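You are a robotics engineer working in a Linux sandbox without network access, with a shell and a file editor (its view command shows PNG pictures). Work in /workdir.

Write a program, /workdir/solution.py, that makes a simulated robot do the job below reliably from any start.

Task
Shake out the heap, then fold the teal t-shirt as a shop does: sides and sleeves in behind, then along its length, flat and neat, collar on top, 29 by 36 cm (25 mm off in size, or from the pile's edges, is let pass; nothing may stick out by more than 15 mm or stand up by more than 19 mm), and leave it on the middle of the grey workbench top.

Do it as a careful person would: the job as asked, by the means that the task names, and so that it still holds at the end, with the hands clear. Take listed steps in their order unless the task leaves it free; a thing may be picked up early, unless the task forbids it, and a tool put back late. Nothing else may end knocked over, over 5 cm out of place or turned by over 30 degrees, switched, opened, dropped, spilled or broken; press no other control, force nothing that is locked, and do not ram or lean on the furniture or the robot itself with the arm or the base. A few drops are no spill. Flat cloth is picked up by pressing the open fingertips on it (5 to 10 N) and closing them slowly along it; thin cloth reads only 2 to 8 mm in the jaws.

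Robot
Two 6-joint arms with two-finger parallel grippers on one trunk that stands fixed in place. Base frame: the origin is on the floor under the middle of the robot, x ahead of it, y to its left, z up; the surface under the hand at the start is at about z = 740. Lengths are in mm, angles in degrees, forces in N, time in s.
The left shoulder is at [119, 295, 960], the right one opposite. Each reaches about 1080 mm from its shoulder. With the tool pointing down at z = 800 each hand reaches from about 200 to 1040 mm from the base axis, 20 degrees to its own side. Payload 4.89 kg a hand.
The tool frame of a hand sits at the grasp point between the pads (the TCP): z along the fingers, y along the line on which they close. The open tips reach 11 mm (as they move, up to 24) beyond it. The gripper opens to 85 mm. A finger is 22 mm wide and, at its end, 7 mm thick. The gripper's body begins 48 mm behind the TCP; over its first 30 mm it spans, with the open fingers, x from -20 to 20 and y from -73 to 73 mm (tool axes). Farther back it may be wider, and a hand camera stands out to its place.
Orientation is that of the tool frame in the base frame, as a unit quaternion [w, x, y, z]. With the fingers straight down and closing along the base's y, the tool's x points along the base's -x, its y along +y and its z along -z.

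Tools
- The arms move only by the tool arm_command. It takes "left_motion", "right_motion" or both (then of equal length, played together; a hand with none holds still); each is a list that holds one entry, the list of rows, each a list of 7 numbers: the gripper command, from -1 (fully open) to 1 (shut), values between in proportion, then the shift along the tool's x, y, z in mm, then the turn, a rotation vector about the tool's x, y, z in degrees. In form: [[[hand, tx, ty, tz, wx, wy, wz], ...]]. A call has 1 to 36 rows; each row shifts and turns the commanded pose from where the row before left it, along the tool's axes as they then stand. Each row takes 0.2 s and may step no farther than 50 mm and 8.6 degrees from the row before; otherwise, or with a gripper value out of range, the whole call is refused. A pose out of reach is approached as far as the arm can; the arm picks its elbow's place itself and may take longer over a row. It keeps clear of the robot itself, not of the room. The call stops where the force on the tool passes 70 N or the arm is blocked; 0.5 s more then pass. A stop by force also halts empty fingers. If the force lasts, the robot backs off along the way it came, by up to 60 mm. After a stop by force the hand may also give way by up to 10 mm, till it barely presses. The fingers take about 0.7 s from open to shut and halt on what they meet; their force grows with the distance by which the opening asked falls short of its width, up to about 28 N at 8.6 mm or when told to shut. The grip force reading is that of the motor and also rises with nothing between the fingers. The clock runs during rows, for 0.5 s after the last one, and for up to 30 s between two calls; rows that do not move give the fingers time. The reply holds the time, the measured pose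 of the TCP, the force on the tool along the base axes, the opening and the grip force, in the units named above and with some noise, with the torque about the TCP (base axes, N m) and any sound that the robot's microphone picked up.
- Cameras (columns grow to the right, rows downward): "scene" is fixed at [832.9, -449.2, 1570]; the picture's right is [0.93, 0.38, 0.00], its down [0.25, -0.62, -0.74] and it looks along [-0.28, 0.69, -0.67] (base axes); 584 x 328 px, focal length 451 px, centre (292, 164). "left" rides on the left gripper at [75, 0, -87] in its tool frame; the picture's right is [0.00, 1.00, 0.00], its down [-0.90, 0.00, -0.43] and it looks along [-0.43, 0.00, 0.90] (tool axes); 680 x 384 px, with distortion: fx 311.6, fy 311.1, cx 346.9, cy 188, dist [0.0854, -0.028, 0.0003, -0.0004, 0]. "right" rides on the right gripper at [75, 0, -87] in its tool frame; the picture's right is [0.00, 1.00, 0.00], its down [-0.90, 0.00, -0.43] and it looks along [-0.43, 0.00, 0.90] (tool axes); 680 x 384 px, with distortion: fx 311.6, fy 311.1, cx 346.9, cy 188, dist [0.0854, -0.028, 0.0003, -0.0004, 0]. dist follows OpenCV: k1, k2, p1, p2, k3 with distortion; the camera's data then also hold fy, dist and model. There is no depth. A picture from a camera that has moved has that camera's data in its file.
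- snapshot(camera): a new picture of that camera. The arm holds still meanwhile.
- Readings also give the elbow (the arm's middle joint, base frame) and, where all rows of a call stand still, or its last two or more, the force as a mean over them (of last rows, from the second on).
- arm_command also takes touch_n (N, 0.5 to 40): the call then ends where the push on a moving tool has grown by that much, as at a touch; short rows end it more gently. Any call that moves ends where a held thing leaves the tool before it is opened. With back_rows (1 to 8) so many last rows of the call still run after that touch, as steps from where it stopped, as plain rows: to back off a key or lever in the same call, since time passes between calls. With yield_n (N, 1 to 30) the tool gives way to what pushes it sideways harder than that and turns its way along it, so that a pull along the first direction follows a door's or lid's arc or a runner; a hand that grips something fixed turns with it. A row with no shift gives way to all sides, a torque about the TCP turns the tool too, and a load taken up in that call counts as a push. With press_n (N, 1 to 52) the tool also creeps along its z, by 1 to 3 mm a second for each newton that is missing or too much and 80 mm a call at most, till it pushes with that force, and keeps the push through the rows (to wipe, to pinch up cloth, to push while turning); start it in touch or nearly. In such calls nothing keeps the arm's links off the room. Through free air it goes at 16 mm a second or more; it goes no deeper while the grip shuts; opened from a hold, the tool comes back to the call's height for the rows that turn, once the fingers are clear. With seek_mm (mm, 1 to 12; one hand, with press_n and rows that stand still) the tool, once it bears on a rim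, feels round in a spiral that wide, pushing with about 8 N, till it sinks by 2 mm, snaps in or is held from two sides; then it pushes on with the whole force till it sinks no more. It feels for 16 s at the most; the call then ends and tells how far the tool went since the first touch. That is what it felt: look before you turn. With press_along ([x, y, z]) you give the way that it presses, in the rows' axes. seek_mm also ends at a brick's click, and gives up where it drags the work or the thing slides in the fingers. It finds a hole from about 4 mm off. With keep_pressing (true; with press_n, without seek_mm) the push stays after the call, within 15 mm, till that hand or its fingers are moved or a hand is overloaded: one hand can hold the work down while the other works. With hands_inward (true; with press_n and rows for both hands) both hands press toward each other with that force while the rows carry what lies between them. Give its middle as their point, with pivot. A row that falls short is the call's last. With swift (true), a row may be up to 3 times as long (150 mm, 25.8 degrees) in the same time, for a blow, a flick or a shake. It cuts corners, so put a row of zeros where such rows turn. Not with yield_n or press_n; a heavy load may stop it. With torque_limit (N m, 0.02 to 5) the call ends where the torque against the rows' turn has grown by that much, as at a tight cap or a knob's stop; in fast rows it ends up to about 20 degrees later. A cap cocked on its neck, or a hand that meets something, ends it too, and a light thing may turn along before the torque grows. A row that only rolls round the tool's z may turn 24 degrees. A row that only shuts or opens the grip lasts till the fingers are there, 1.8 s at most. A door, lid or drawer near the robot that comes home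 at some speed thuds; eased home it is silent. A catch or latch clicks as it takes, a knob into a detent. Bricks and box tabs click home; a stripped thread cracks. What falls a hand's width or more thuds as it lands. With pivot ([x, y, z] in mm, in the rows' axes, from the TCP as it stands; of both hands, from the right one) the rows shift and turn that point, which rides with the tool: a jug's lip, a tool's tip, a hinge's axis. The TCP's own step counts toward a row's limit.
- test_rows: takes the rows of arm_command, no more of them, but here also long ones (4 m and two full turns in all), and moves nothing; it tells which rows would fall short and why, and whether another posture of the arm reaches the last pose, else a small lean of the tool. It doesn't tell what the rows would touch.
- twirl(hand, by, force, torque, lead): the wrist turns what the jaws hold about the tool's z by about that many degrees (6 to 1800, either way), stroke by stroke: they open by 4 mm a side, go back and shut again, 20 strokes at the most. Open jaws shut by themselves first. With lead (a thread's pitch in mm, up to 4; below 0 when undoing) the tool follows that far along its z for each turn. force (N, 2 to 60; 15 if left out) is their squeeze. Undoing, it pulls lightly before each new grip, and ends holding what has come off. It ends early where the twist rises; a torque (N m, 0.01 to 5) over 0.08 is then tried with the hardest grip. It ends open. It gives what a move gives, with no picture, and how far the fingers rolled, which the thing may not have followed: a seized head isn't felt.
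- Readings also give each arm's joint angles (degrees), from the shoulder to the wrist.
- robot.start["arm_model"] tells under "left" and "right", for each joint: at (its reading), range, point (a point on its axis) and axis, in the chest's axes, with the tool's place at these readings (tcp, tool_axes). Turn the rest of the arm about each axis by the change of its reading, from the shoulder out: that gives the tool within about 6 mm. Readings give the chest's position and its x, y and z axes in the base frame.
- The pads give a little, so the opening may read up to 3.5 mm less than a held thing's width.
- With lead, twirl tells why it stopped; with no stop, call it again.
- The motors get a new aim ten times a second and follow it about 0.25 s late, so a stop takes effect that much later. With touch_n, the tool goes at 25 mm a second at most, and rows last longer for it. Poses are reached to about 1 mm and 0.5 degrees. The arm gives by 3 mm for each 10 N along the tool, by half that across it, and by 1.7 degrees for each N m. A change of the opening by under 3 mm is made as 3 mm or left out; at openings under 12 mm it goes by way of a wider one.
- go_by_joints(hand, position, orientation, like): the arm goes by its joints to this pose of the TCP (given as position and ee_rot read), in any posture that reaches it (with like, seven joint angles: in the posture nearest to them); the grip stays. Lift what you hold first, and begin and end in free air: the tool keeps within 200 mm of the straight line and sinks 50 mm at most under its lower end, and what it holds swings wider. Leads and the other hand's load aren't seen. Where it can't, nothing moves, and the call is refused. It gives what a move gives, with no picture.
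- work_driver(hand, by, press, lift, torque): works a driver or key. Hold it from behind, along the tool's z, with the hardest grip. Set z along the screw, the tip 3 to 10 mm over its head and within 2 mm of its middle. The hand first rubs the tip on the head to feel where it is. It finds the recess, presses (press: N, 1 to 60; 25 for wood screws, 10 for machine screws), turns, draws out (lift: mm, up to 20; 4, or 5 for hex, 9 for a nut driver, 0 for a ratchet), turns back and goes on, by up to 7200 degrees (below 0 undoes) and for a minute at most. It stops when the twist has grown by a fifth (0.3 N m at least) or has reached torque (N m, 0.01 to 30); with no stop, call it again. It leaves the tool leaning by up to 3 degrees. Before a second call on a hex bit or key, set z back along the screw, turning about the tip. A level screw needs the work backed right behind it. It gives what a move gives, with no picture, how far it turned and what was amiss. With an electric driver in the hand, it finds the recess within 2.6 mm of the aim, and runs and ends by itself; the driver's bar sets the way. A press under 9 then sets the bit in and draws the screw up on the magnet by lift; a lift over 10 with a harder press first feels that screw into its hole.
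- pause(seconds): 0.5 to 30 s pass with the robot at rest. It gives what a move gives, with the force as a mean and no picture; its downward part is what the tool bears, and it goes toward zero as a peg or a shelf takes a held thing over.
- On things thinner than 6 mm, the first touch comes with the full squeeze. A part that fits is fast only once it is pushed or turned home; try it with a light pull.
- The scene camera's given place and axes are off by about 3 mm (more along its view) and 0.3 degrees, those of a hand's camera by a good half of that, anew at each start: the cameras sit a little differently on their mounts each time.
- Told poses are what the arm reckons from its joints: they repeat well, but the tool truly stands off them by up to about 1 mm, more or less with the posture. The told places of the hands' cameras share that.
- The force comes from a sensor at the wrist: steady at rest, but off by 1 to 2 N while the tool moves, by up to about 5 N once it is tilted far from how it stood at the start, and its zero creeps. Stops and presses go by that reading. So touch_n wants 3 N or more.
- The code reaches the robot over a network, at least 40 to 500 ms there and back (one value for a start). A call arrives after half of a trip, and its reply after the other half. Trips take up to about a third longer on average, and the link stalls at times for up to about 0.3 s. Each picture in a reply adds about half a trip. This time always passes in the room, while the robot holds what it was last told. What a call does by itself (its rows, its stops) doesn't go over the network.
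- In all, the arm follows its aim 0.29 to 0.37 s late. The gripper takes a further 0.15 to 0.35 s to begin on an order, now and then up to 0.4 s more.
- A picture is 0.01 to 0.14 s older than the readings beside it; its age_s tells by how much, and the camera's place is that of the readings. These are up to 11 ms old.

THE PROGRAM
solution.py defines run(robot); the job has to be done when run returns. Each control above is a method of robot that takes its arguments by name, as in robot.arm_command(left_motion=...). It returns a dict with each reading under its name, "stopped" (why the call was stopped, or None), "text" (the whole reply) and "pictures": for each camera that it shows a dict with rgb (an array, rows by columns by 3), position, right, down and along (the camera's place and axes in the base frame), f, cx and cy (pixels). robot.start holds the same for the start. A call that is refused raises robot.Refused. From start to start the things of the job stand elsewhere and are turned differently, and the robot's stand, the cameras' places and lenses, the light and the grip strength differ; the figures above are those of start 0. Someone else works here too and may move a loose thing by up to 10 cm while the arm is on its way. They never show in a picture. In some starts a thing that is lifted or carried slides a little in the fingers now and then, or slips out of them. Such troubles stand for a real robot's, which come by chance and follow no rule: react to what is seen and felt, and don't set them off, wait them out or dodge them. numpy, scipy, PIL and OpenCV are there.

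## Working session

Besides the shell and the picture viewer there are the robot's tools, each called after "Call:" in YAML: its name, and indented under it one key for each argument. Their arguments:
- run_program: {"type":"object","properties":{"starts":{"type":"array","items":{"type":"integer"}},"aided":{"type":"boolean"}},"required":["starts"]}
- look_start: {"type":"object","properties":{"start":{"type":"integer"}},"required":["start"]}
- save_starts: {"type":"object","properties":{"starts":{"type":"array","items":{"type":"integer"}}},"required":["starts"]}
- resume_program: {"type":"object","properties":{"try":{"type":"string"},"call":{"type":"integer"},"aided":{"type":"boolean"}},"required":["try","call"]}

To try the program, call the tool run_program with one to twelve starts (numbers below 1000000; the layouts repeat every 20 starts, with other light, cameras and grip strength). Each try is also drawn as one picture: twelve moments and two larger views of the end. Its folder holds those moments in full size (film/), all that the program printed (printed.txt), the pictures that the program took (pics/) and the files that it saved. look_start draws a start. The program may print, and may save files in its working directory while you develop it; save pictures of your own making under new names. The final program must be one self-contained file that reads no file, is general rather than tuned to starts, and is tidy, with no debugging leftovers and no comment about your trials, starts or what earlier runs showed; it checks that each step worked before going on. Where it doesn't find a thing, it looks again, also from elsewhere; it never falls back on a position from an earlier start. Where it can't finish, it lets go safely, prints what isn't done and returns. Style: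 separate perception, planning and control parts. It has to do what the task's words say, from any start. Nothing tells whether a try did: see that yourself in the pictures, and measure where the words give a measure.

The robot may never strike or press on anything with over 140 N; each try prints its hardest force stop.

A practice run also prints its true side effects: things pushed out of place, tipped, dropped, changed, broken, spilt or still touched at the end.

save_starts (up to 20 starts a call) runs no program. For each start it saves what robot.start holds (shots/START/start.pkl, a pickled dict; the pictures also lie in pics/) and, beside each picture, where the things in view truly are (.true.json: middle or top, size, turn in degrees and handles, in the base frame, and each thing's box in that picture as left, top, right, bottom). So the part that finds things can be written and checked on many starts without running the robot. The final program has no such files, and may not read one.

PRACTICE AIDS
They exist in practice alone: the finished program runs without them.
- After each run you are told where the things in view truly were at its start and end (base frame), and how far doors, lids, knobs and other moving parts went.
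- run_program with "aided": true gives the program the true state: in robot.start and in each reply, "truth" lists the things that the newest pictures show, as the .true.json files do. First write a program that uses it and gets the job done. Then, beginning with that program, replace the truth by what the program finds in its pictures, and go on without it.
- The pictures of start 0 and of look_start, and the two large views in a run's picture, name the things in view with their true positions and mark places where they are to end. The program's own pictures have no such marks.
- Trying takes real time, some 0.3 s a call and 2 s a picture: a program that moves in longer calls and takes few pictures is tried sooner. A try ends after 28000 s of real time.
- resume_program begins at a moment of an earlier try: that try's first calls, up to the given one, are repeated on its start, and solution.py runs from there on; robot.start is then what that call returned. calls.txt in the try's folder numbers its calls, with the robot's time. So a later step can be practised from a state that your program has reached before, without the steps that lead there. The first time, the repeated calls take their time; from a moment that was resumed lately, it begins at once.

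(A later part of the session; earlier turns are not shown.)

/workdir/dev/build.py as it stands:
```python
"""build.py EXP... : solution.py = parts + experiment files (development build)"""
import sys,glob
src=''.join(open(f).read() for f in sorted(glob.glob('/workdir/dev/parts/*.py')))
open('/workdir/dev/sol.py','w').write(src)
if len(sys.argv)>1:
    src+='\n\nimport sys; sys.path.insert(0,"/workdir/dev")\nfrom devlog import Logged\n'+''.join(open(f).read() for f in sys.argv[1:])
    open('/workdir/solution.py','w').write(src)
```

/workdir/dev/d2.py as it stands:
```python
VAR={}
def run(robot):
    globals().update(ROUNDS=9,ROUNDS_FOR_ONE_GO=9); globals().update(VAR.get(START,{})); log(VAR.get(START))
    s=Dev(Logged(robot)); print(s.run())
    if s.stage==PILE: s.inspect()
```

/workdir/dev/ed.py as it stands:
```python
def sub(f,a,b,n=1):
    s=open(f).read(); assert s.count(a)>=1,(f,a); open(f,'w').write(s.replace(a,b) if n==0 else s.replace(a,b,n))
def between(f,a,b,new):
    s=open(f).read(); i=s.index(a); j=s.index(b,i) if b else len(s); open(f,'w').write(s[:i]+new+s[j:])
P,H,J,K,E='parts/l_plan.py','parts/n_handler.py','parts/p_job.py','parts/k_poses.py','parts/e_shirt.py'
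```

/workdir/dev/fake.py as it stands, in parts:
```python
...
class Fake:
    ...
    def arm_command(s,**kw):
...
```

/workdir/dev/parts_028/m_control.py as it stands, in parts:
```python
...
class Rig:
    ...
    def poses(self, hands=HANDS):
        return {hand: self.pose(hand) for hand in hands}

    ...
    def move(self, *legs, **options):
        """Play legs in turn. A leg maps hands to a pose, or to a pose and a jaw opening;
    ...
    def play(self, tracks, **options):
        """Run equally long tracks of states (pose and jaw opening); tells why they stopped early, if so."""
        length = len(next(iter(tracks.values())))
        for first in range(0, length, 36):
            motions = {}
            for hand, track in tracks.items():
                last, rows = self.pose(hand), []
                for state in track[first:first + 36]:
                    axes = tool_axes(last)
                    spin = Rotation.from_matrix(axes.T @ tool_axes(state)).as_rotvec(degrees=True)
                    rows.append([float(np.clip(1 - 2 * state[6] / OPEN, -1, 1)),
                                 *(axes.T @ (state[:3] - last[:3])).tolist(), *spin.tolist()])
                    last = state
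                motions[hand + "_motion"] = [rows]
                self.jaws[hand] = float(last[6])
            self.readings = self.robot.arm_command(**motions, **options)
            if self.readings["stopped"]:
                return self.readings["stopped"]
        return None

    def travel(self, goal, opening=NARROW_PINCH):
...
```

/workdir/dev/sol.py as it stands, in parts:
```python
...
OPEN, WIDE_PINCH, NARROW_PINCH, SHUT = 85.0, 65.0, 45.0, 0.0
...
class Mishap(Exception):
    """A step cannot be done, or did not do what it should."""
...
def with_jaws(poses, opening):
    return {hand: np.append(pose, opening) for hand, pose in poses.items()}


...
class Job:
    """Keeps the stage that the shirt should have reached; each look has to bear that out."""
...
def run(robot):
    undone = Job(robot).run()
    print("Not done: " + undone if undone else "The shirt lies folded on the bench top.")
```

```bash
cd /workdir/dev; cat > e35.py <<'E'
from ed import *
M='parts/m_control.py'
sub(M,'''                self.jaws[hand] = float(last[6])
            self.readings = self.robot.arm_command(**motions, **options)
''','''                self.jaws[hand] = float(last[6])
            try:
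                self.readings = self.robot.arm_command(**motions, **options)
            except self.robot.Refused as refusal:
                raise Mishap(f"a move was refused: {refusal}") from None
''')
sub(J,'''    undone = Job(robot).run()
''','''    job = Job(robot)
    try:
        undone = job.run()
    except Mishap as trouble:
        job.rig.move({**with_jaws(job.rig.poses(), NARROW_PINCH), "rows": 5})
        undone = f"the shirt is not folded, as {trouble}"
''')
E
python e35.py; python build.py d1.py d2.py; grep -n Refused fake.py | head; time python t8.py 14: 4:r 13:a 1:ra 2>&1 | cut -c1-300
```

```text
7:    class Refused(Exception): pass
== start 14:
Shaking the shirt out
Spreading the shirt by two tips
Laying the shirt out by one side
Folding the second side in behind
Folding along the length
the shirt is folded, but not right in its width and its length and its place
bench [ 394. 1200. -296.  923.] 90.0
HOLD False False {'left': [168.0, 614.0], 'right': [168.0, 18.0]} face up True [ 18. 535.] [793. 124.]
   path L[0, 0, 90] R[0, 0, 90]; L[0, 0, 90] R[0, 0, 90]; L[0, 0, 90] R[0, 0, 90]; L[0, 0, 90] R[0, 0, 90]; L[0, 0, 90] R[0, 0, 90]; L[0, 0, 90] R[0, 0, 90]; L[0, 0, 90] R[0, 0, 90]; L[0, 0, 90] R[0, 0, 90];
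HALVE shift [ -78. -165.] swing 90 pile off middle [-94. -48.] cpu 1.9
   path L[-1, 0, 0] R[36, 14, -5]; L[-14, 8, 1] R[53, 32, -21]; L[-12, 0, 0] R[60, 38, -31]; L[-12, 0, 0] R[60, 38, -31]; L[-13, -13, 45] R[27, 50, 33]; L[0, -18, 90] R[-5, 53, 86]; L[0, -18, 90] R[0, 53, 90]; L[0, -18, 90] R[0, 53, 90]; L[0, -5, 90] R[0, 40, 90]; L[0, 0, 90] R[14, 35, 95]; L[0, 0, 
   path L[0, 0, 90] R[0, 35, 90]; L[0, 0, 90] R[7, 35, 92]; L[0, 0, 90] R[21, 36, 98]; L[0, 0, 90] R[21, 36, 98];
 pinch {'left': [693.0, 431.0, 757.0, 0.0, -0.0, -0.0], 'right': [499.0, 431.0, 761.0, 35.0, -0.0, -0.0]}
 time 136.20000000000007
== start 4:r
Shaking the shirt out
Spreading the shirt by two tips
Folding the first side in behind
Folding the second side in behind
Folding along the length
the shirt is folded, but not right in its width and its length
bench [ 428. 1241. -346.  873.] 15.0
HOLD False True {'left': [-124.0, 19.0], 'right': [-125.0, 635.0]} face up True [ 43. 491.] [827.  49.]
   path L[0, 0, 90] R[0, 0, 90]; L[0, 0, 90] R[0, 0, 90]; L[0, 0, 90] R[0, 0, 90]; L[0, 0, 90] R[0, 0, 90]; L[0, 0, 90] R[0, 0, 90]; L[0, 0, 90] R[0, 0, 90]; L[0, 0, 90] R[0, 0, 90]; L[0, 0, 90] R[0, 0, 90];
HALVE shift [ 324. -180.] swing 90 pile off middle [-62. -60.] cpu 2.1
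   path L[-1, 0, 0] R[21, 0, 0]; L[-14, 0, 0] R[35, 14, -5]; L[-18, -8, -1] R[40, 28, -12]; L[-18, -15, -3] R[40, 28, -12]; L[3, -29, 41] R[27, 27, 45]; L[15, -18, 87] R[37, 41, 106]; L[8, -18, 89] R[20, 39, 98]; L[0, -18, 90] R[7, 38, 93]; L[0, -5, 90] R[0, 25, 90]; L[0, 0, 90] R[0, 20, 90]; L[0, 0
   path L[0, 0, 90] R[0, 20, 90]; L[0, 0, 90] R[0, 20, 90]; L[0, 0, 90] R[0, 20, 90]; L[0, 0, 90] R[0, 20, 90];
 pinch {'left': [721.0, 383.0, 757.0, 0.0, -0.0, -0.0], 'right': [531.0, 383.0, 760.0, 20.0, -0.0, -0.0]}
 time 137.20000000000005
== start 13:a
Shaking the shirt out
Laying the shirt out by one side
Folding the first side in behind
Folding the second side in behind
Folding along the length
the shirt is folded, but not right in its width and its length and its place
bench [ 440. 1246. -458.  767.] -97.5
HOLD False False {'left': [100.0, 624.0], 'right': [169.0, 20.0]} face up False [ 28. 476.] [839.  10.]
HOLD False True {'left': [124.0, 633.0], 'right': [124.0, 20.0]} face up True [ 20. 491.] [839.  10.]
   path L[0, 0, 90] R[0, 0, 90]; L[0, 0, 90] R[0, 0, 90]; L[0, 0, 90] R[0, 0, 90]; L[0, 0, 90] R[0, 0, 90]; L[0, 0, 90] R[0, 0, 90]; L[0, 0, 90] R[0, 0, 90]; L[0, 0, 90] R[0, 0, 90]; L[0, 0, 90] R[0, 0, 90];
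HALVE shift [-145. -161.] swing 90 pile off middle [-94.   0.] cpu 2.8
   path L[-1, 0, 0] R[11, 0, 0]; L[-14, -8, -1] R[24, 8, -2]; L[-19, -23, -4] R[28, 15, -4]; L[-13, -32, -4] R[28, 0, 0]; L[-7, -18, 44] R[20, 20, 45]; L[0, -18, 90] R[0, 28, 90]; L[0, -18, 90] R[0, 28, 90]; L[0, -18, 90] R[0, 28, 90]; L[0, -5, 90] R[8, 15, 91]; L[0, 0, 90] R[24, 10, 92]; L[0, 0, 90
   path L[0, 0, 90] R[16, 10, 91]; L[0, 0, 90] R[16, 10, 91]; L[8, 0, 90] R[33, 11, 93]; L[8, 0, 90] R[33, 11, 93];
 pinch {'left': [806.0, 316.0, 757.0, 0.0, 0.0, 0.0], 'right': [619.0, 316.0, 759.0, 10.0, 0.0, 0.0]}
 time 132.20000000000005
== start 1:ra
UNREACHABLE left 0 [412.0, 600.0, 1286.0, 36.0, -3.0, 172.0] 526.0 [104.41   0.58]
UNREACHABLE left 0 [428.0, 591.0, 1285.0, 37.0, -0.0, 180.0] 513.0 [119.08   0.55]
Traceback (most recent call last):
  File "/workdir/dev/t8.py", line 47, in <module>
    print(j.run())
          ~~~~~^^
  File "/workdir/solution.py", line 1452, in run
    layout = self.survey()
  File "/workdir/solution.py", line 1522, in survey
    pickle.dump((b.near,b.far,b.right,b.left,b.top,b.things,s.rig.gains),open('bench.pkl','wb'))
                 ^^^^^^
AttributeError: 'NoneType' object has no attribute 'near'
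real	0m21.596s
user	0m26.051s
sys	0m0.424s
```

```bash
cd /workdir/dev; sed -i 's/ROUNDS=9,ROUNDS_FOR_ONE_GO=9/ROUNDS=10,ROUNDS_FOR_ONE_GO=99/' d2.py; python build.py d1.py d2.py; cp -r parts parts_034; nproc
```

```text
2
```

Call:
run_program:
  starts: [41,42,43,45,46,47,48,49,50,52,53,55]
  aided: true

```text
start 41: the program ran to its end; ended at 403 s after 188 calls; force stops 0; side effects: none; picture: runs/034_start41/film.png
truly, at the start (base frame, mm): teal t-shirt middle [589.0, 285.0, 781.0], its own corners (two of the hem, then the upper outer ends) [[494.0, 272.0, 749.0], [597.0, 307.0, 741.0], [503.0, 178.0, 748.0], [514.0, 349.0, 741.0]], the middle of its top edge [695.0, 251.0, 744.0], 12% lying open; washing basket middle [735.0, -160.0, 775.0], turned 178.0 degrees
truly, at the end (base frame, mm): teal t-shirt middle [580.0, 269.0, 754.0], its own corners (two of the hem, then the upper outer ends) [[630.0, 120.0, 745.0], [524.0, 124.0, 754.0], [565.0, 202.0, 745.0], [555.0, 187.0, 765.0]], the middle of its top edge [584.0, 92.0, 742.0], 28% lying open
Shaking the shirt out
That did not work: the right hand holds no cloth
Shaking the shirt out
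Laying the shirt out by one side
Folding the first side in behind
Shaking the shirt out
Laying the shirt out by one side
Folding the first side in behind
Folding the first side in behind
Folding the second side in behind
Folding along the length
None

start 42: the program ran to its end; ended at 474 s after 186 calls; force stops 0; side effects: none; picture: runs/034_start42/film.png
truly, at the start (base frame, mm): teal t-shirt middle [651.0, 105.0, 781.0], its own corners (two of the hem, then the upper outer ends) [[746.0, 117.0, 749.0], [643.0, 83.0, 741.0], [738.0, 212.0, 748.0], [726.0, 40.0, 741.0]], the middle of its top edge [545.0, 139.0, 744.0], 12% lying open; washing basket middle [647.0, -302.0, 775.0], turned 173.0 degrees
truly, at the end (base frame, mm): middle of the grey workbench top top [655.0, 110.0, 740.0], turned -90.0 degrees; teal t-shirt middle [590.0, 374.0, 747.0], its own corners (two of the hem, then the upper outer ends) [[536.0, 27.0, 742.0], [656.0, 7.0, 742.0], [544.0, 552.0, 755.0], [658.0, 543.0, 741.0]], the middle of its top edge [592.0, 678.0, 742.0], 53% lying open
Shaking the shirt out
Spreading the shirt by two tips
Spreading the shirt by two tips
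Spreading the shirt by two tips
Shaking the shirt out
Shaking the shirt out
Spreading the shirt by two tips
Folding the first side in behind
Folding the first side in behind
Folding the second side in behind
the shirt is not folded

start 43: the program ran to its end; ended at 292 s after 117 calls; force stops 0; side effects: none; picture: runs/034_start43/film.png
truly, at the start (base frame, mm): teal t-shirt middle [749.0, 213.0, 786.0], its own corners (two of the hem, then the upper outer ends) [[847.0, 171.0, 742.0], [815.0, 189.0, 741.0], [845.0, 253.0, 770.0], [844.0, 239.0, 744.0]], the middle of its top edge [691.0, 235.0, 819.0], 12% lying open; washing basket middle [716.0, -173.0, 775.0], turned 154.0 degrees
truly, at the end (base frame, mm): middle of the grey workbench top top [755.0, 210.0, 740.0], turned -90.0 degrees; teal t-shirt middle [774.0, 203.0, 752.0], its own corners (two of the hem, then the upper outer ends) [[612.0, 144.0, 744.0], [638.0, 251.0, 749.0], [685.0, 222.0, 746.0], [694.0, 236.0, 766.0]], the middle of its top edge [599.0, 171.0, 742.0], 29% lying open; washing basket middle [716.0, -173.0, 775.0], turned 154.0 degrees
Shaking the shirt out
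Shaking the shirt out
Laying the shirt out by one side
Folding the first side in behind
Folding the second side in behind
Folding along the length
None

start 45: the program ran to its end; ended at 200 s after 92 calls; force stops 0; side effects: none; picture: runs/034_start45/film.png
truly, at the start (base frame, mm): teal t-shirt middle [751.0, 105.0, 781.0], its own corners (two of the hem, then the upper outer ends) [[846.0, 117.0, 749.0], [743.0, 82.0, 741.0], [838.0, 212.0, 748.0], [826.0, 40.0, 741.0]], the middle of its top edge [645.0, 139.0, 744.0], 12% lying open
truly, at the end (base frame, mm): teal t-shirt middle [765.0, 30.0, 754.0], its own corners (two of the hem, then the upper outer ends) [[634.0, -54.0, 748.0], [633.0, 79.0, 744.0], [685.0, 29.0, 746.0], [712.0, 8.0, 748.0]], the middle of its top edge [584.0, 5.0, 742.0], 29% lying open; washing basket middle [884.0, -358.0, 775.0], turned -175.0 degrees
Shaking the shirt out
Laying the shirt out by one side
Folding the first side in behind
Folding the second side in behind
Folding along the length
None

start 46: the program ran to its end; ended at 264 s after 109 calls; force stops 0; side effects: none; picture: runs/034_start46/film.png
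truly, at the start (base frame, mm): teal t-shirt middle [640.0, 335.0, 781.0], its own corners (two of the hem, then the upper outer ends) [[544.0, 322.0, 749.0], [647.0, 357.0, 741.0], [553.0, 228.0, 748.0], [564.0, 399.0, 741.0]], the middle of its top edge [745.0, 300.0, 744.0], 12% lying open
truly, at the end (base frame, mm): middle of the grey workbench top top [655.0, 310.0, 740.0], turned -90.0 degrees; teal t-shirt middle [703.0, 246.0, 755.0], its own corners (two of the hem, then the upper outer ends) [[549.0, 153.0, 754.0], [552.0, 330.0, 742.0], [636.0, 256.0, 745.0], [619.0, 264.0, 756.0]], the middle of its top edge [529.0, 224.0, 742.0], 28% lying open; washing basket middle [839.0, -123.0, 775.0], turned -157.0 degrees
Shaking the shirt out
Laying the shirt out by one side
Folding the first side in behind
Folding the first side in behind
Folding the second side in behind
Folding along the length
None

start 47: the program ran to its end; ended at 192 s after 92 calls; force stops 0; side effects: none; picture: runs/034_start47/film.png
truly, at the start (base frame, mm): teal t-shirt middle [689.0, 185.0, 781.0], its own corners (two of the hem, then the upper outer ends) [[594.0, 172.0, 749.0], [697.0, 207.0, 741.0], [603.0, 78.0, 748.0], [614.0, 249.0, 741.0]], the middle of its top edge [795.0, 150.0, 744.0], 12% lying open; washing basket middle [781.0, -268.0, 775.0], turned -165.0 degrees
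truly, at the end (base frame, mm): middle of the grey workbench top top [705.0, 160.0, 740.0], turned -90.0 degrees; teal t-shirt middle [729.0, 99.0, 754.0], its own corners (two of the hem, then the upper outer ends) [[575.0, 18.0, 745.0], [557.0, 161.0, 742.0], [645.0, 120.0, 745.0], [647.0, 132.0, 763.0]], the middle of its top edge [561.0, 71.0, 742.0], 28% lying open; washing basket middle [781.0, -268.0, 775.0], turned -165.0 degrees
Shaking the shirt out
Laying the shirt out by one side
Folding the first side in behind
Folding the second side in behind
Folding along the length
None

start 48: the program ran to its end; ended at 315 s after 120 calls; force stops 0; side effects: none; picture: runs/034_start48/film.png
truly, at the start (base frame, mm): teal t-shirt middle [792.0, 276.0, 786.0], its own corners (two of the hem, then the upper outer ends) [[694.0, 318.0, 742.0], [725.0, 300.0, 741.0], [695.0, 237.0, 770.0], [696.0, 250.0, 744.0]], the middle of its top edge [850.0, 255.0, 819.0], 12% lying open; washing basket middle [900.0, -159.0, 775.0], turned 155.0 degrees
truly, at the end (base frame, mm): middle of the grey workbench top top [805.0, 260.0, 740.0], turned -90.0 degrees; teal t-shirt middle [784.0, 198.0, 753.0], its own corners (two of the hem, then the upper outer ends) [[638.0, 120.0, 743.0], [635.0, 289.0, 748.0], [714.0, 197.0, 760.0], [714.0, 219.0, 745.0]], the middle of its top edge [609.0, 183.0, 742.0], 29% lying open; washing basket middle [900.0, -159.0, 775.0], turned 155.0 degrees
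Shaking the shirt out
Spreading the shirt by two tips
Folding the first side in behind
Laying the shirt out by one side
Folding the first side in behind
Folding the second side in behind
Folding along the length
None

start 49: the program ran to its end; ended at 212 s after 92 calls; force stops 0; side effects: none; picture: runs/034_start49/film.png
truly, at the start (base frame, mm): teal t-shirt middle [749.0, 213.0, 786.0], its own corners (two of the hem, then the upper outer ends) [[847.0, 171.0, 742.0], [815.0, 189.0, 741.0], [845.0, 253.0, 770.0], [844.0, 239.0, 744.0]], the middle of its top edge [691.0, 235.0, 819.0], 12% lying open; washing basket middle [863.0, -173.0, 775.0], turned -171.0 degrees
truly, at the end (base frame, mm): middle of the grey workbench top top [755.0, 210.0, 740.0], turned -90.0 degrees; teal t-shirt middle [621.0, 184.0, 753.0], its own corners (two of the hem, then the upper outer ends) [[755.0, 252.0, 744.0], [753.0, 112.0, 741.0], [698.0, 146.0, 746.0], [715.0, 152.0, 762.0]], the middle of its top edge [800.0, 204.0, 742.0], 29% lying open
Shaking the shirt out
Laying the shirt out by one side
Folding the first side in behind
Folding the second side in behind
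Folding along the length
None

start 50: the program ran to its end; ended at 254 s after 108 calls; force stops 0; side effects: none; picture: runs/034_start50/film.png
truly, at the start (base frame, mm): teal t-shirt middle [739.0, 185.0, 781.0], its own corners (two of the hem, then the upper outer ends) [[644.0, 172.0, 749.0], [747.0, 207.0, 741.0], [653.0, 77.0, 748.0], [664.0, 249.0, 741.0]], the middle of its top edge [845.0, 150.0, 744.0], 12% lying open; washing basket middle [898.0, -246.0, 775.0], turned 177.0 degrees
truly, at the end (base frame, mm): middle of the grey workbench top top [755.0, 160.0, 740.0], turned -90.0 degrees; teal t-shirt middle [780.0, 89.0, 753.0], its own corners (two of the hem, then the upper outer ends) [[628.0, -3.0, 746.0], [624.0, 160.0, 753.0], [675.0, 87.0, 750.0], [712.0, 57.0, 747.0]], the middle of its top edge [610.0, 53.0, 742.0], 28% lying open; washing basket middle [898.0, -246.0, 775.0], turned 177.0 degrees
Shaking the shirt out
Laying the shirt out by one side
Folding the first side in behind
Folding the first side in behind
Folding the second side in behind
Folding along the length
the shirt is folded, but not right in its flatness

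start 52: the program ran to its end; ended at 463 s after 209 calls; force stops 0; side effects: none; picture: runs/034_start52/film.png
truly, at the start (base frame, mm): teal t-shirt middle [749.0, 313.0, 786.0], its own corners (two of the hem, then the upper outer ends) [[847.0, 271.0, 742.0], [815.0, 289.0, 741.0], [845.0, 353.0, 770.0], [844.0, 339.0, 744.0]], the middle of its top edge [691.0, 335.0, 819.0], 12% lying open; washing basket middle [758.0, -111.0, 775.0], turned 176.0 degrees
truly, at the end (base frame, mm): middle of the grey workbench top top [755.0, 310.0, 740.0], turned -90.0 degrees; teal t-shirt middle [499.0, 428.0, 758.0], its own corners (two of the hem, then the upper outer ends) [[556.0, 291.0, 784.0], [460.0, 132.0, 756.0], [437.0, 157.0, 741.0], [463.0, 742.0, 781.0]], the middle of its top edge [446.0, 513.0, 742.0], 32% lying open
Shaking the shirt out
Shaking the shirt out
Laying the shirt out by one side
Folding the second side in behind
Shaking the shirt out
That did not work: the left hand holds no cloth
Shaking the shirt out
Laying the shirt out by one side
Shaking the shirt out
Spreading the shirt by two tips
Shaking the shirt out
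the shirt is not folded

start 53: the program ran to its end; ended at 222 s after 93 calls; force stops 0; side effects: none; picture: runs/034_start53/film.png
truly, at the start (base frame, mm): teal t-shirt middle [792.0, 176.0, 786.0], its own corners (two of the hem, then the upper outer ends) [[693.0, 218.0, 742.0], [725.0, 200.0, 741.0], [695.0, 137.0, 770.0], [696.0, 150.0, 744.0]], the middle of its top edge [850.0, 155.0, 819.0], 12% lying open; washing basket middle [757.0, -261.0, 775.0], turned 180.0 degrees
truly, at the end (base frame, mm): middle of the grey workbench top top [805.0, 160.0, 740.0], turned -90.0 degrees; teal t-shirt middle [790.0, 88.0, 754.0], its own corners (two of the hem, then the upper outer ends) [[662.0, 34.0, 753.0], [645.0, 163.0, 747.0], [733.0, 110.0, 745.0], [700.0, 92.0, 762.0]], the middle of its top edge [611.0, 79.0, 742.0], 29% lying open; washing basket middle [757.0, -261.0, 775.0], turned 180.0 degrees
Shaking the shirt out
Laying the shirt out by one side
Folding the first side in behind
Folding the second side in behind
Folding along the length
None

start 55: the program ran to its end; ended at 249 s after 118 calls; force stops 0; side effects: none; picture: runs/034_start55/film.png
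truly, at the start (base frame, mm): teal t-shirt middle [792.0, 276.0, 786.0], its own corners (two of the hem, then the upper outer ends) [[694.0, 318.0, 742.0], [725.0, 300.0, 741.0], [695.0, 237.0, 770.0], [696.0, 250.0, 744.0]], the middle of its top edge [850.0, 255.0, 819.0], 12% lying open
truly, at the end (base frame, mm): middle of the grey workbench top top [805.0, 260.0, 740.0], turned -90.0 degrees; teal t-shirt middle [818.0, 197.0, 755.0], its own corners (two of the hem, then the upper outer ends) [[692.0, 91.0, 747.0], [681.0, 297.0, 743.0], [731.0, 174.0, 760.0], [723.0, 184.0, 757.0]], the middle of its top edge [643.0, 195.0, 742.0], 29% lying open; washing basket middle [918.0, -127.0, 775.0], turned -177.0 degrees
Shaking the shirt out
Spreading the shirt by two tips
Folding the first side in behind
Laying the shirt out by one side
Folding the first side in behind
Folding the second side in behind
Folding along the length
None
```

```bash
cd /workdir; for k in 41 42 43 45 46 47 48 49 50 52 53 55; do echo == $k; grep 'SHAPE\|HALVE\|FAULTS\|did not' runs/034_start$k/log.txt | cut -c1-230; done; cd dev; python pile2.py /tmp/p.png 034_start41 034_start43 034_start45 034_start46 034_start47 2>&1 | tail; COLS=5 PX=380 python pile2.py /tmp/p.png 034_start41 034_start43 034_start45 034_start46 034_start47; COLS=5 PX=380 python pile2.py /tmp/q.png 034_start48 034_start49 034_start50 034_start53 034_start55
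```

```text
== 41
>> That did not work: the right hand holds no cloth
SHAPE stage 2 widths [286, 276, 272, 272, 276] span 286 len 682 out 4 angle 270 mid [605. 360.] | true sides [657. 262. 661. 285.] top 763 hem from top [[-65.0, -685.0], [55.0, -680.0]] z [742. 741. 741. 746.]
HALVE shift [ -24. -350.] swing 0 pile off middle [-62. -60.] cpu 1.5
SHAPE stage 3 widths [270, 272, 280, 286, 286] span 290 len 352 out 3 angle 271 mid [581. 251.] | true sides [318. 281. 316. 259.] top 777 hem from top [[-46.0, -44.0], [59.0, -50.0]] z [745. 754. 745. 765.]
FAULTS []
== 42
SHAPE stage 2 widths [282, 274, 270, 270, 274] span 282 len 679 out 7 angle 90 mid [593. 351.] | true sides [655. 283. 649. 276.] top 767 hem from top [[-54.0, -664.0], [66.0, -683.0]] z [742. 742. 755. 741.]
== 43
SHAPE stage 2 widths [268, 270, 268, 266, 266] span 270 len 679 out 7 angle 90 mid [663. 394.] | true sides [668. 264. 650. 262.] top 765 hem from top [[-63.0, -689.0], [34.0, -664.0]] z [742. 741. 747. 747.]
HALVE shift [-141. -175.] swing 90 pile off middle [-94.   0.] cpu 2.6
SHAPE stage 3 widths [276, 278, 290, 294, 298] span 300 len 356 out 8 angle 181 mid [762. 201.] | true sides [303. 322. 263. 312.] top 775 hem from top [[-56.0, -27.0], [51.0, -54.0]] z [744. 749. 746. 766.]
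FAULTS []
== 45
SHAPE stage 2 widths [270, 268, 264, 268, 270] span 279 len 679 out 7 angle 90 mid [594. 352.] | true sides [660. 273. 635. 270.] top 768 hem from top [[-67.0, -678.0], [40.0, -658.0]] z [742. 749. 745. 741.]
HALVE shift [ -73. -306.] swing 90 pile off middle [-94. -60.] cpu 1.4
SHAPE stage 3 widths [276, 278, 286, 290, 290] span 294 len 364 out 4 angle 182 mid [746.  29.] | true sides [284. 322. 265. 324.] top 781 hem from top [[-80.0, -68.0], [53.0, -70.0]] z [748. 744. 746. 748.]
FAULTS []
== 46
SHAPE stage 2 widths [274, 268, 264, 262, 264] span 278 len 681 out 16 angle 90 mid [609. 434.] | true sides [664. 269. 656. 260.] top 768 hem from top [[-89.0, -693.0], [39.0, -673.0]] z [742. 751. 741. 745.]
HALVE shift [-153. -176.] swing 90 pile off middle [-62. -60.] cpu 2.5
SHAPE stage 3 widths [274, 274, 282, 290, 284] span 293 len 352 out 6 angle 182 mid [691. 242.] | true sides [279. 323. 272. 302.] top 782 hem from top [[-84.0, -31.0], [93.0, -40.0]] z [754. 742. 745. 756.]
FAULTS []
== 47
SHAPE stage 2 widths [270, 262, 254, 258, 264] span 276 len 681 out 14 angle 92 mid [623. 350.] | true sides [648. 270. 654. 246.] top 769 hem from top [[-81.0, -688.0], [16.0, -682.0]] z [742. 742. 741. 746.]
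HALVE shift [-152. -248.] swing 90 pile off middle [-94. -60.] cpu 1.6
SHAPE stage 3 widths [262, 272, 282, 293, 290] span 294 len 347 out 7 angle 185 mid [720.  95.] | true sides [277. 313. 244. 302.] top 778 hem from top [[-63.0, -21.0], [81.0, -17.0]] z [745. 742. 745. 763.]
FAULTS []
== 48
SHAPE stage 2 widths [274, 274, 272, 274, 280] span 282 len 682 out 6 angle 90 mid [644. 397.] | true sides [656. 279. 649. 282.] top 762 hem from top [[-51.0, -678.0], [58.0, -676.0]] z [742. 741. 751. 742.]
HALVE shift [-105. -176.] swing 90 pile off middle [-126.  -50.] cpu 1.9
SHAPE stage 3 widths [280, 284, 298, 311, 308] span 314 len 352 out 7 angle 182 mid [775. 200.] | true sides [291. 324. 270. 317.] top 778 hem from top [[-75.0, -36.0], [94.0, -39.0]] z [743. 748. 760. 745.]
FAULTS []
== 49
SHAPE stage 2 widths [272, 268, 264, 262, 270] span 276 len 681 out 6 angle 269 mid [597. 389.] | true sides [647. 266. 662. 274.] top 767 hem from top [[-61.0, -688.0], [46.0, -671.0]] z [742. 744. 741. 747.]
HALVE shift [ 281. -228.] swing 90 pile off middle [-94. -39.] cpu 1.9
SHAPE stage 3 widths [266, 276, 284, 292, 296] span 296 len 353 out 8 angle 365 mid [635. 189.] | true sides [259. 315. 290. 319.] top 777 hem from top [[-53.0, -52.0], [87.0, -66.0]] z [744. 741. 746. 762.]
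FAULTS []
== 50
SHAPE stage 2 widths [284, 278, 272, 274, 280] span 286 len 681 out 8 angle 89 mid [607. 349.] | true sides [650. 280. 648. 284.] top 767 hem from top [[-65.0, -679.0], [55.0, -678.0]] z [742. 741. 745. 741.]
HALVE shift [ -89. -232.] swing 90 pile off middle [-94. -60.] cpu 2.4
SHAPE stage 3 widths [278, 282, 290, 296, 292] span 300 len 350 out 6 angle 183 mid [770.  93.] | true sides [272. 309. 259. 303.] top 781 hem from top [[-88.0, -28.0], [75.0, -33.0]] z [746. 753. 750. 747.]
FAULTS ['its flatness']
== 52
SHAPE stage 2 widths [288, 270, 252, 276, 274] span 306 len 663 out 23 angle 92 mid [568. 445.] | true sides [630. 298. 647. 265.] top 771 hem from top [[-121.0, -651.0], [29.0, -647.0]] z [754. 748. 741. 750.]
>> That did not work: the left hand holds no cloth
== 53
SHAPE stage 2 widths [268, 264, 268, 268, 272] span 274 len 683 out 5 angle 91 mid [726. 337.] | true sides [657. 268. 657. 270.] top 768 hem from top [[-58.0, -689.0], [52.0, -660.0]] z [742. 744. 743. 745.]
HALVE shift [-183. -233.] swing 90 pile off middle [-126.  -60.] cpu 2.7
SHAPE stage 3 widths [278, 286, 296, 300, 294] span 304 len 359 out 6 angle 184 mid [774.  87.] | true sides [292. 317. 272. 323.] top 777 hem from top [[-46.0, -65.0], [84.0, -56.0]] z [753. 747. 745. 762.]
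FAULTS []
== 55
SHAPE stage 2 widths [280, 274, 272, 268, 270] span 284 len 682 out 11 angle 90 mid [638. 410.] | true sides [658. 291. 647. 260.] top 766 hem from top [[-71.0, -679.0], [75.0, -682.0]] z [742. 745. 745. 741.]
HALVE shift [ -72. -189.] swing 90 pile off middle [-94. -55.] cpu 2.0
SHAPE stage 3 widths [278, 286, 294, 302, 294] span 306 len 354 out 8 angle 181 mid [803. 202.] | true sides [283. 324. 256. 309.] top 780 hem from top [[-110.0, -64.0], [97.0, -56.0]] z [747. 743. 760. 757.]
FAULTS []
```

View /tmp/p.png

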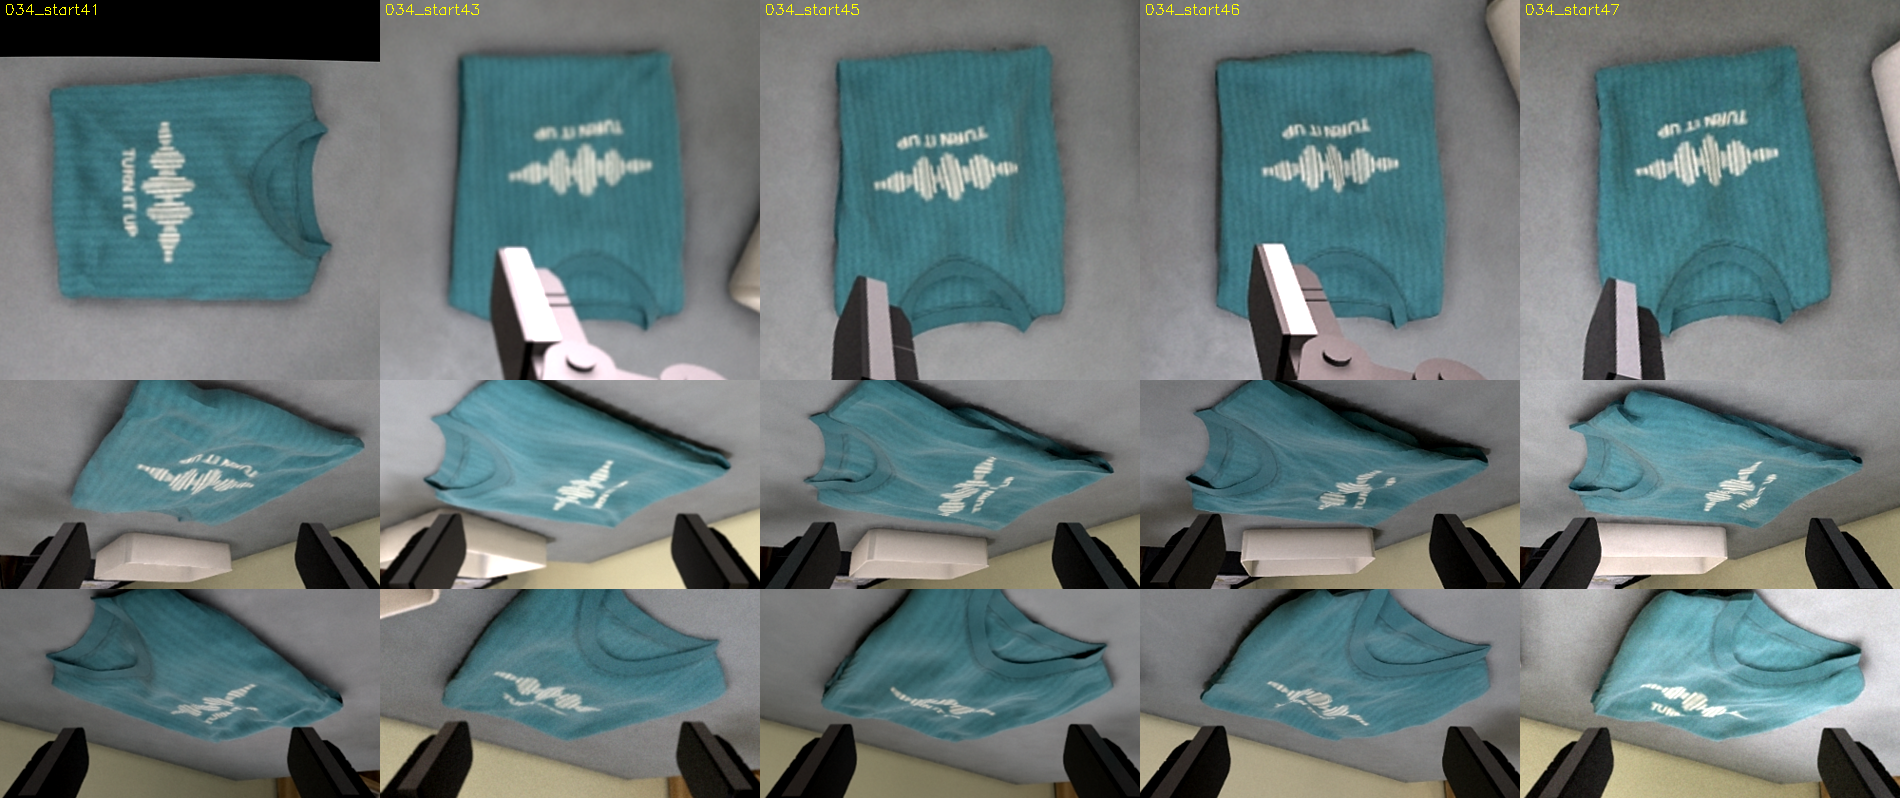

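View /tmp/q.png

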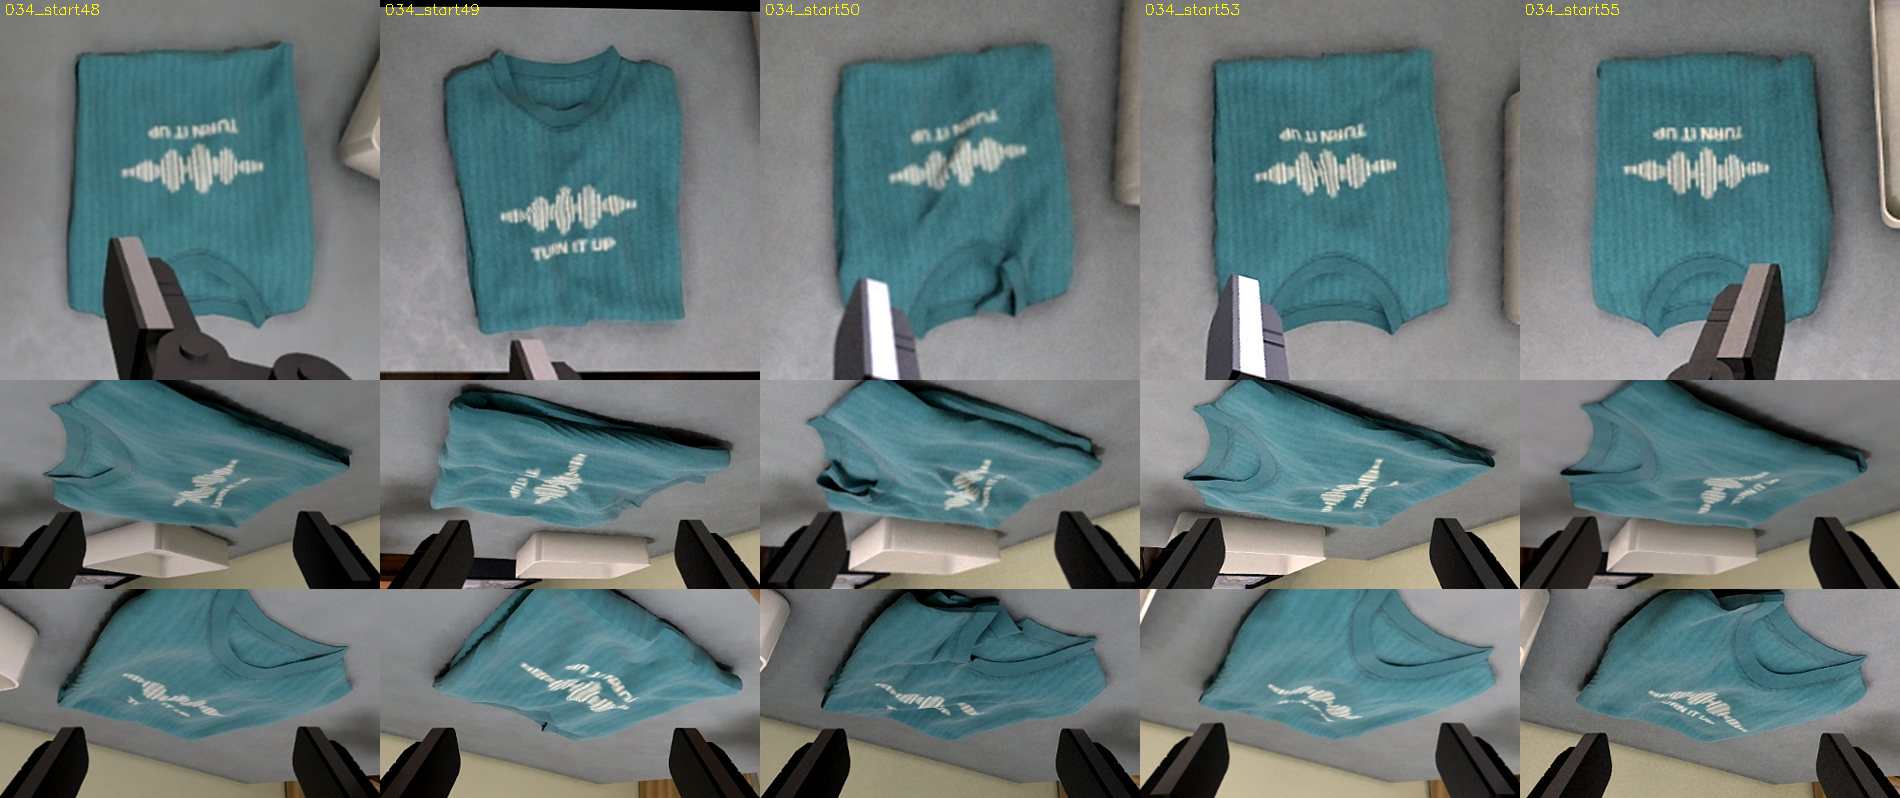

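```bash
cd /workdir; for k in 41 42 43 45 46 47 48 49 50 52 53 55; do grep '  #.*\[' runs/034_start$k/log.txt | tail -1 | cut -c1-50; done; cd dev; cat fitshow.py; python fitshow.py /tmp/p.png 6 0.5 '034_start42:+' '034_start52:+'; grep -h '^>>\|LOOK\|HOLD' ../runs/034_start42/log.txt ../runs/034_start52/log.txt | cut -c1-190
```

```text
  #188 snap right oc [[630, 120, 745], [524, 124, 
  #186 snap scene oc [[536, 27, 742], [656, 7, 742
  #117 snap right oc [[612, 144, 744], [638, 251, 
  #92 snap right oc [[634, -54, 748], [633, 79, 74
  #109 snap right oc [[549, 153, 754], [552, 330, 
  #92 snap right oc [[575, 18, 745], [557, 161, 74
  #120 snap right oc [[638, 120, 743], [635, 289, 
  #92 snap right oc [[755, 252, 744], [753, 112, 7
  #108 snap right oc [[628, -3, 746], [624, 160, 7
  #209 snap scene oc [[556, 291, 784], [460, 132, 
  #93 snap right oc [[662, 34, 753], [645, 163, 74
  #118 snap right oc [[692, 91, 747], [681, 297, 7
"""fitshow.py out cols scale run:groups ... : plan views with the pattern fit and the chosen hold"""
from load import *
def draw_fit(im,p,col):
    full=np.vstack([HALF_OUTLINE,HALF_OUTLINE[::-1]*(-1,1)])
    for a,b in zip(full,np.roll(full,1,0)):
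        if a[1]>p.pattern.high and b[1]>p.pattern.high or a[1]<p.pattern.low and b[1]<p.pattern.low: continue
        a=vec(a[0],np.clip(a[1],p.pattern.low,p.pattern.high)); b=vec(b[0],np.clip(b[1],p.pattern.low,p.pattern.high))
        poly(im,[p.at(*a),p.at(*b)],col,False)
def bench_of(run):
    if not os.path.exists(run+'/bench.pkl'): run=sorted(glob.glob('/workdir/runs/*_start%s/bench.pkl'%run.split('start')[-1]))[-1][:-10]
    d=pickle.load(open(run+'/bench.pkl','rb')); b=Bench(*d[:5]); b.things=d[5]; return b
def one(fs,name):
    vs=[load(f) for f in fs]; vs.sort(key=lambda v:not v.on_hand); pl=PlanView(vs,745); im=picture(pl); b=bench_of(os.path.dirname(fs[0]))
    t=time.time(); l=Layout(pl,b); sh=[v.shirt for v in vs if v.shirt]
    if l.score:
        M=l.matched; hold=choose_side_hold(l,ARMS,[]) if l.known else None
        spots=hold.spots if hold else choose_tips(l,ARMS,[]) if l.share>0.3 else None
        print(name,'sh %.2f'%l.share,'sc %.0f/%.0f ang %.0f'%(l.score,l.rival,l.whole.angle),'pr %.0f'%l.print_area,' '.join('%s %.1f/%.1f'%(k[:4],M[k,-1],M[k,1]) for k in SEAMS),'flat',[k for k in(-1,1) if l.side_is_flat(k)],'folded',folded_side(l),'hold',hold and (hold.near_side,hold.on_line),'top',sh and sh[-1]['top_z'],'t %.1f'%(time.time()-t))
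        if l.known: draw_fit(im,l.top,(0,255,255)); draw_fit(im,l.bottom,(0,200,255))
        for h,s in (spots or {}).items(): dot(im,s.point,(255,0,255) if hold else (255,128,0),4,h[0].upper())
    truth_marks(im,sh[-1] if sh else None)
    c=np.round(to_cell(vec(b.far,b.left))).astype(int); return np.ascontiguousarray(im[c[1]:c[1]+345,c[0]:c[0]+390])
if __name__=='__main__':
    ims=[];lab=[]
    for a in sys.argv[4:]:
        r,g=a.split(':')
        for run in sorted(glob.glob('/workdir/runs/'+r)):
            G=groups(run)
            if g in'*+': G=[x for x in G if len(x)>=3][g=='+':]
            for k in (range(len(G)) if g in'*+' else map(int,g.split(','))):
                if k>=len(G): continue
                lab.append(run.split('/')[-1].replace('start','')+' '+os.path.basename(G[k][0])[:4]); ims.append(one(G[k],lab[-1]))
    mont(ims,int(sys.argv[2]),sys.argv[1],float(sys.argv[3]),lab)
034_42 s025 sh 0.33 sc 490/424 ang 254 pr 0 hem 0.6/0.1 side 0.7/0.0 cuff 0.0/0.0 shou 0.3/0.0 neck 0.0/0.0 flat [] folded None hold None top 801.0 t 0.2
034_42 s039 sh 0.50 sc 1241/687 ang 334 pr 5169 hem 0.0/0.0 side 0.3/0.0 cuff 0.8/0.2 shou 1.0/1.0 neck 1.0/1.0 flat [] folded None hold None top 781.0 t 0.2
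034_42 s053 sh 0.51 sc 994/537 ang 333 pr 5238 hem 0.0/0.0 side 0.4/0.0 cuff 0.6/0.0 shou 0.9/1.0 neck 1.0/1.0 flat [] folded None hold None top 776.0 t 0.2
034_42 s068 sh 0.51 sc 866/528 ang 337 pr 5369 hem 0.0/0.0 side 0.3/0.0 cuff 0.5/0.1 shou 0.7/1.0 neck 0.8/1.0 flat [] folded None hold None top 780.0 t 0.2
034_42 s097 sh 0.26 sc 410/303 ang 94 pr 0 hem 0.5/0.0 side 1.0/0.0 cuff 0.0/0.0 shou 0.3/0.0 neck 0.0/0.0 flat [] folded None hold None top 786.0 t 0.2
034_42 s123 sh 0.39 sc 587/491 ang 226 pr 0 hem 0.6/1.0 side 0.4/0.0 cuff 0.0/0.0 shou 0.3/0.0 neck 0.0/0.0 flat [] folded None hold None top 797.0 t 0.2
034_42 s138 sh 0.82 sc 1176/395 ang 75 pr 4419 hem 0.8/1.0 side 0.0/1.0 cuff 0.0/0.5 shou 0.4/0.8 neck 0.5/0.5 flat [] folded None hold (False, True) top 779.0 t 0.3
034_42 s153 sh 0.69 sc 1497/786 ang 87 pr 5325 hem 1.0/0.5 side 1.0/0.0 cuff 0.6/0.0 shou 0.9/0.0 neck 1.0/1.0 flat [-1] folded None hold (True, True) top 771.0 t 0.3
034_42 s168 sh 0.73 sc 1642/963 ang 88 pr 5488 hem 0.5/1.0 side 0.0/1.0 cuff 0.0/1.0 shou 0.2/1.0 neck 1.0/1.0 flat [1] folded -1 hold (False, True) top 765.0 t 0.3
034_42 s181 sh 0.53 sc 854/636 ang 89 pr 5081 hem 1.0/0.2 side 1.0/0.0 cuff 0.0/0.0 shou 0.3/0.0 neck 1.0/0.1 flat [] folded None hold (True, True) top 767.0 t 0.4
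034_52 s028 sh 0.69 sc 1510/658 ang 317 pr 5506 hem 0.3/0.0 side 0.7/0.0 cuff 1.0/0.6 shou 1.0/1.0 neck 0.8/1.0 flat [] folded None hold None top 784.0 t 0.3
034_52 s049 sh 0.64 sc 1239/282 ang 41 pr 0 hem 0.0/0.2 side 0.0/1.0 cuff 0.0/1.0 shou 0.9/1.0 neck 1.0/1.0 flat [] folded None hold (False, False) top 789.0 t 0.2
034_52 s064 sh 0.78 sc 1382/722 ang 91 pr 3394 hem 0.6/1.0 side 0.0/1.0 cuff 0.0/1.0 shou 0.3/1.0 neck 1.0/1.0 flat [1] folded -1 hold (False, True) top 769.0 t 0.3
034_52 s077 sh 0.50 sc 688/548 ang 91 pr 81 hem 0.9/0.2 side 1.0/0.0 cuff 0.0/0.0 shou 0.2/0.0 neck 0.8/0.7 flat [] folded None hold None top 771.0 t 0.2
034_52 s087 sh 0.51 sc 718/543 ang 90 pr 144 hem 0.9/0.2 side 1.0/0.0 cuff 0.0/0.0 shou 0.1/0.0 neck 0.8/0.6 flat [] folded None hold None top 771.0 t 0.3
034_52 s116 sh 0.71 sc 1121/674 ang 178 pr 0 hem 1.0/1.0 side 1.0/1.0 cuff 0.0/0.4 shou 0.3/0.3 neck 0.0/0.0 flat [] folded None hold (False, False) top 784.0 t 0.3
034_52 s131 sh 0.78 sc 765/678 ang 280 pr 0 hem 1.0/0.6 side 1.0/0.0 cuff 0.0/0.0 shou 0.4/0.6 neck 1.0/1.0 flat [] folded None hold None top 785.0 t 0.2
034_52 s161 sh 0.55 sc 669/631 ang 117 pr 2500 hem 1.0/0.0 side 0.3/0.3 cuff 0.0/0.0 shou 0.0/0.2 neck 0.0/0.8 flat [] folded None hold None top 782.0 t 0.2
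034_52 s176 sh 0.70 sc 726/632 ang 93 pr 0 hem 0.9/0.5 side 1.0/0.2 cuff 0.0/0.0 shou 0.6/0.2 neck 0.5/0.5 flat [] folded None hold None top 778.0 t 0.2
034_52 s204 sh 0.32 sc 389/369 ang 93 pr 0 hem 0.0/0.4 side 0.0/0.6 cuff 0.0/0.0 shou 0.0/0.2 neck 0.0/0.8 flat [] folded None hold None top 813.0 t 0.2
>> Shaking the shirt out
LOOK share 0.33 score 490 rival 424 angle 254 print 0 hem 0.6/0.1 side 0.7/0.0 cuff 0.0/0.0 shoulder 0.3/0.0 neck 0.0/0.0
>> Spreading the shirt by two tips
LOOK share 0.50 score 1240 rival 687 angle 334 print 5169 hem 0.0/0.0 side 0.3/0.0 cuff 0.8/0.2 shoulder 1.0/1.0 neck 1.0/1.0
>> Spreading the shirt by two tips
LOOK share 0.51 score 996 rival 533 angle 333 print 5238 hem 0.0/0.0 side 0.4/0.0 cuff 0.6/0.0 shoulder 0.9/1.0 neck 1.0/1.0
>> Spreading the shirt by two tips
LOOK share 0.51 score 864 rival 529 angle 337 print 5369 hem 0.0/0.0 side 0.3/0.0 cuff 0.5/0.1 shoulder 0.7/1.0 neck 0.8/1.0
>> Shaking the shirt out
LOOK share 0.26 score 411 rival 0 angle 94 print 0 hem 0.5/0.0 side 1.0/0.0 cuff 0.0/0.0 shoulder 0.3/0.0 neck 0.0/0.0
>> Shaking the shirt out
LOOK share 0.39 score 586 rival 492 angle 226 print 0 hem 0.6/1.0 side 0.4/0.0 cuff 0.0/0.0 shoulder 0.3/0.0 neck 0.0/0.0
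>> Spreading the shirt by two tips
LOOK share 0.82 score 1176 rival 394 angle 75 print 4419 hem 0.8/1.0 side 0.0/1.0 cuff 0.0/0.5 shoulder 0.4/0.8 neck 0.5/0.5
>> Folding the first side in behind
HOLD False True {'left': [108.0, 635.0], 'right': [121.0, 69.0]} face up True [ 72. 478.] [724.  10.]
LOOK share 0.69 score 1497 rival 786 angle 87 print 5325 hem 1.0/0.5 side 1.0/0.0 cuff 0.6/0.0 shoulder 0.9/0.0 neck 1.0/1.0
>> Folding the first side in behind
HOLD True True {'left': [-123.0, 626.0], 'right': [-125.0, 23.0]} face up True [ 23. 491.] [475.  10.]
LOOK share 0.73 score 1643 rival 962 angle 88 print 5500 hem 0.5/1.0 side 0.0/1.0 cuff 0.0/1.0 shoulder 0.2/1.0 neck 1.0/1.0
>> Folding the second side in behind
LOOK share 0.52 score 859 rival 638 angle 89 print 5200 hem 1.0/0.2 side 1.0/0.0 cuff 0.0/0.0 shoulder 0.3/0.0 neck 1.0/0.1
>> the shirt is not folded
>> Shaking the shirt out
LOOK share 0.69 score 1532 rival 675 angle 317 print 5500 hem 0.3/0.0 side 0.7/0.0 cuff 1.0/0.6 shoulder 1.0/1.0 neck 0.8/0.9
>> Shaking the shirt out
LOOK share 0.64 score 1239 rival 282 angle 41 print 0 hem 0.0/0.2 side 0.0/1.0 cuff 0.0/1.0 shoulder 0.9/1.0 neck 1.0/1.0
>> Laying the shirt out by one side
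HOLD False False {'left': [169.0, 614.0], 'right': [221.0, 50.0]} face up False [ 51. 543.] [793.  72.]
LOOK share 0.78 score 1382 rival 722 angle 91 print 3400 hem 0.6/1.0 side 0.0/1.0 cuff 0.0/1.0 shoulder 0.3/1.0 neck 1.0/1.0
>> Folding the second side in behind
LOOK share 0.50 score 1019 rival 536 angle 89 print 525 hem 0.9/0.2 side 1.0/0.0 cuff 0.0/0.0 shoulder 0.2/0.0 neck 0.8/0.7
>> Shaking the shirt out
>> That did not work: the left hand holds no cloth
LOOK share 0.51 score 717 rival 544 angle 90 print 144 hem 0.9/0.2 side 1.0/0.0 cuff 0.0/0.0 shoulder 0.1/0.0 neck 0.8/0.6
>> Shaking the shirt out
LOOK share 0.70 score 1120 rival 675 angle 178 print 0 hem 1.0/1.0 side 1.0/1.0 cuff 0.0/0.4 shoulder 0.3/0.3 neck 0.0/0.0
>> Laying the shirt out by one side
HOLD False False {'left': [-168.0, 19.0], 'right': [-324.0, 439.0]} face up False [110. 674.] [793.  72.]
LOOK share 0.78 score 765 rival 678 angle 280 print 0 hem 1.0/0.6 side 1.0/0.0 cuff 0.0/0.0 shoulder 0.4/0.6 neck 1.0/1.0
>> Shaking the shirt out
LOOK share 0.55 score 669 rival 631 angle 117 print 2500 hem 1.0/0.0 side 0.3/0.3 cuff 0.0/0.0 shoulder 0.0/0.2 neck 0.0/0.8
>> Spreading the shirt by two tips
LOOK share 0.70 score 725 rival 631 angle 94 print 0 hem 0.9/0.5 side 1.0/0.2 cuff 0.0/0.0 shoulder 0.6/0.2 neck 0.5/0.5
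>> Shaking the shirt out
LOOK share 0.32 score 389 rival 369 angle 93 print 0 hem 0.0/0.4 side 0.0/0.6 cuff 0.0/0.0 shoulder 0.0/0.2 neck 0.0/0.8
>> the shirt is not folded
```

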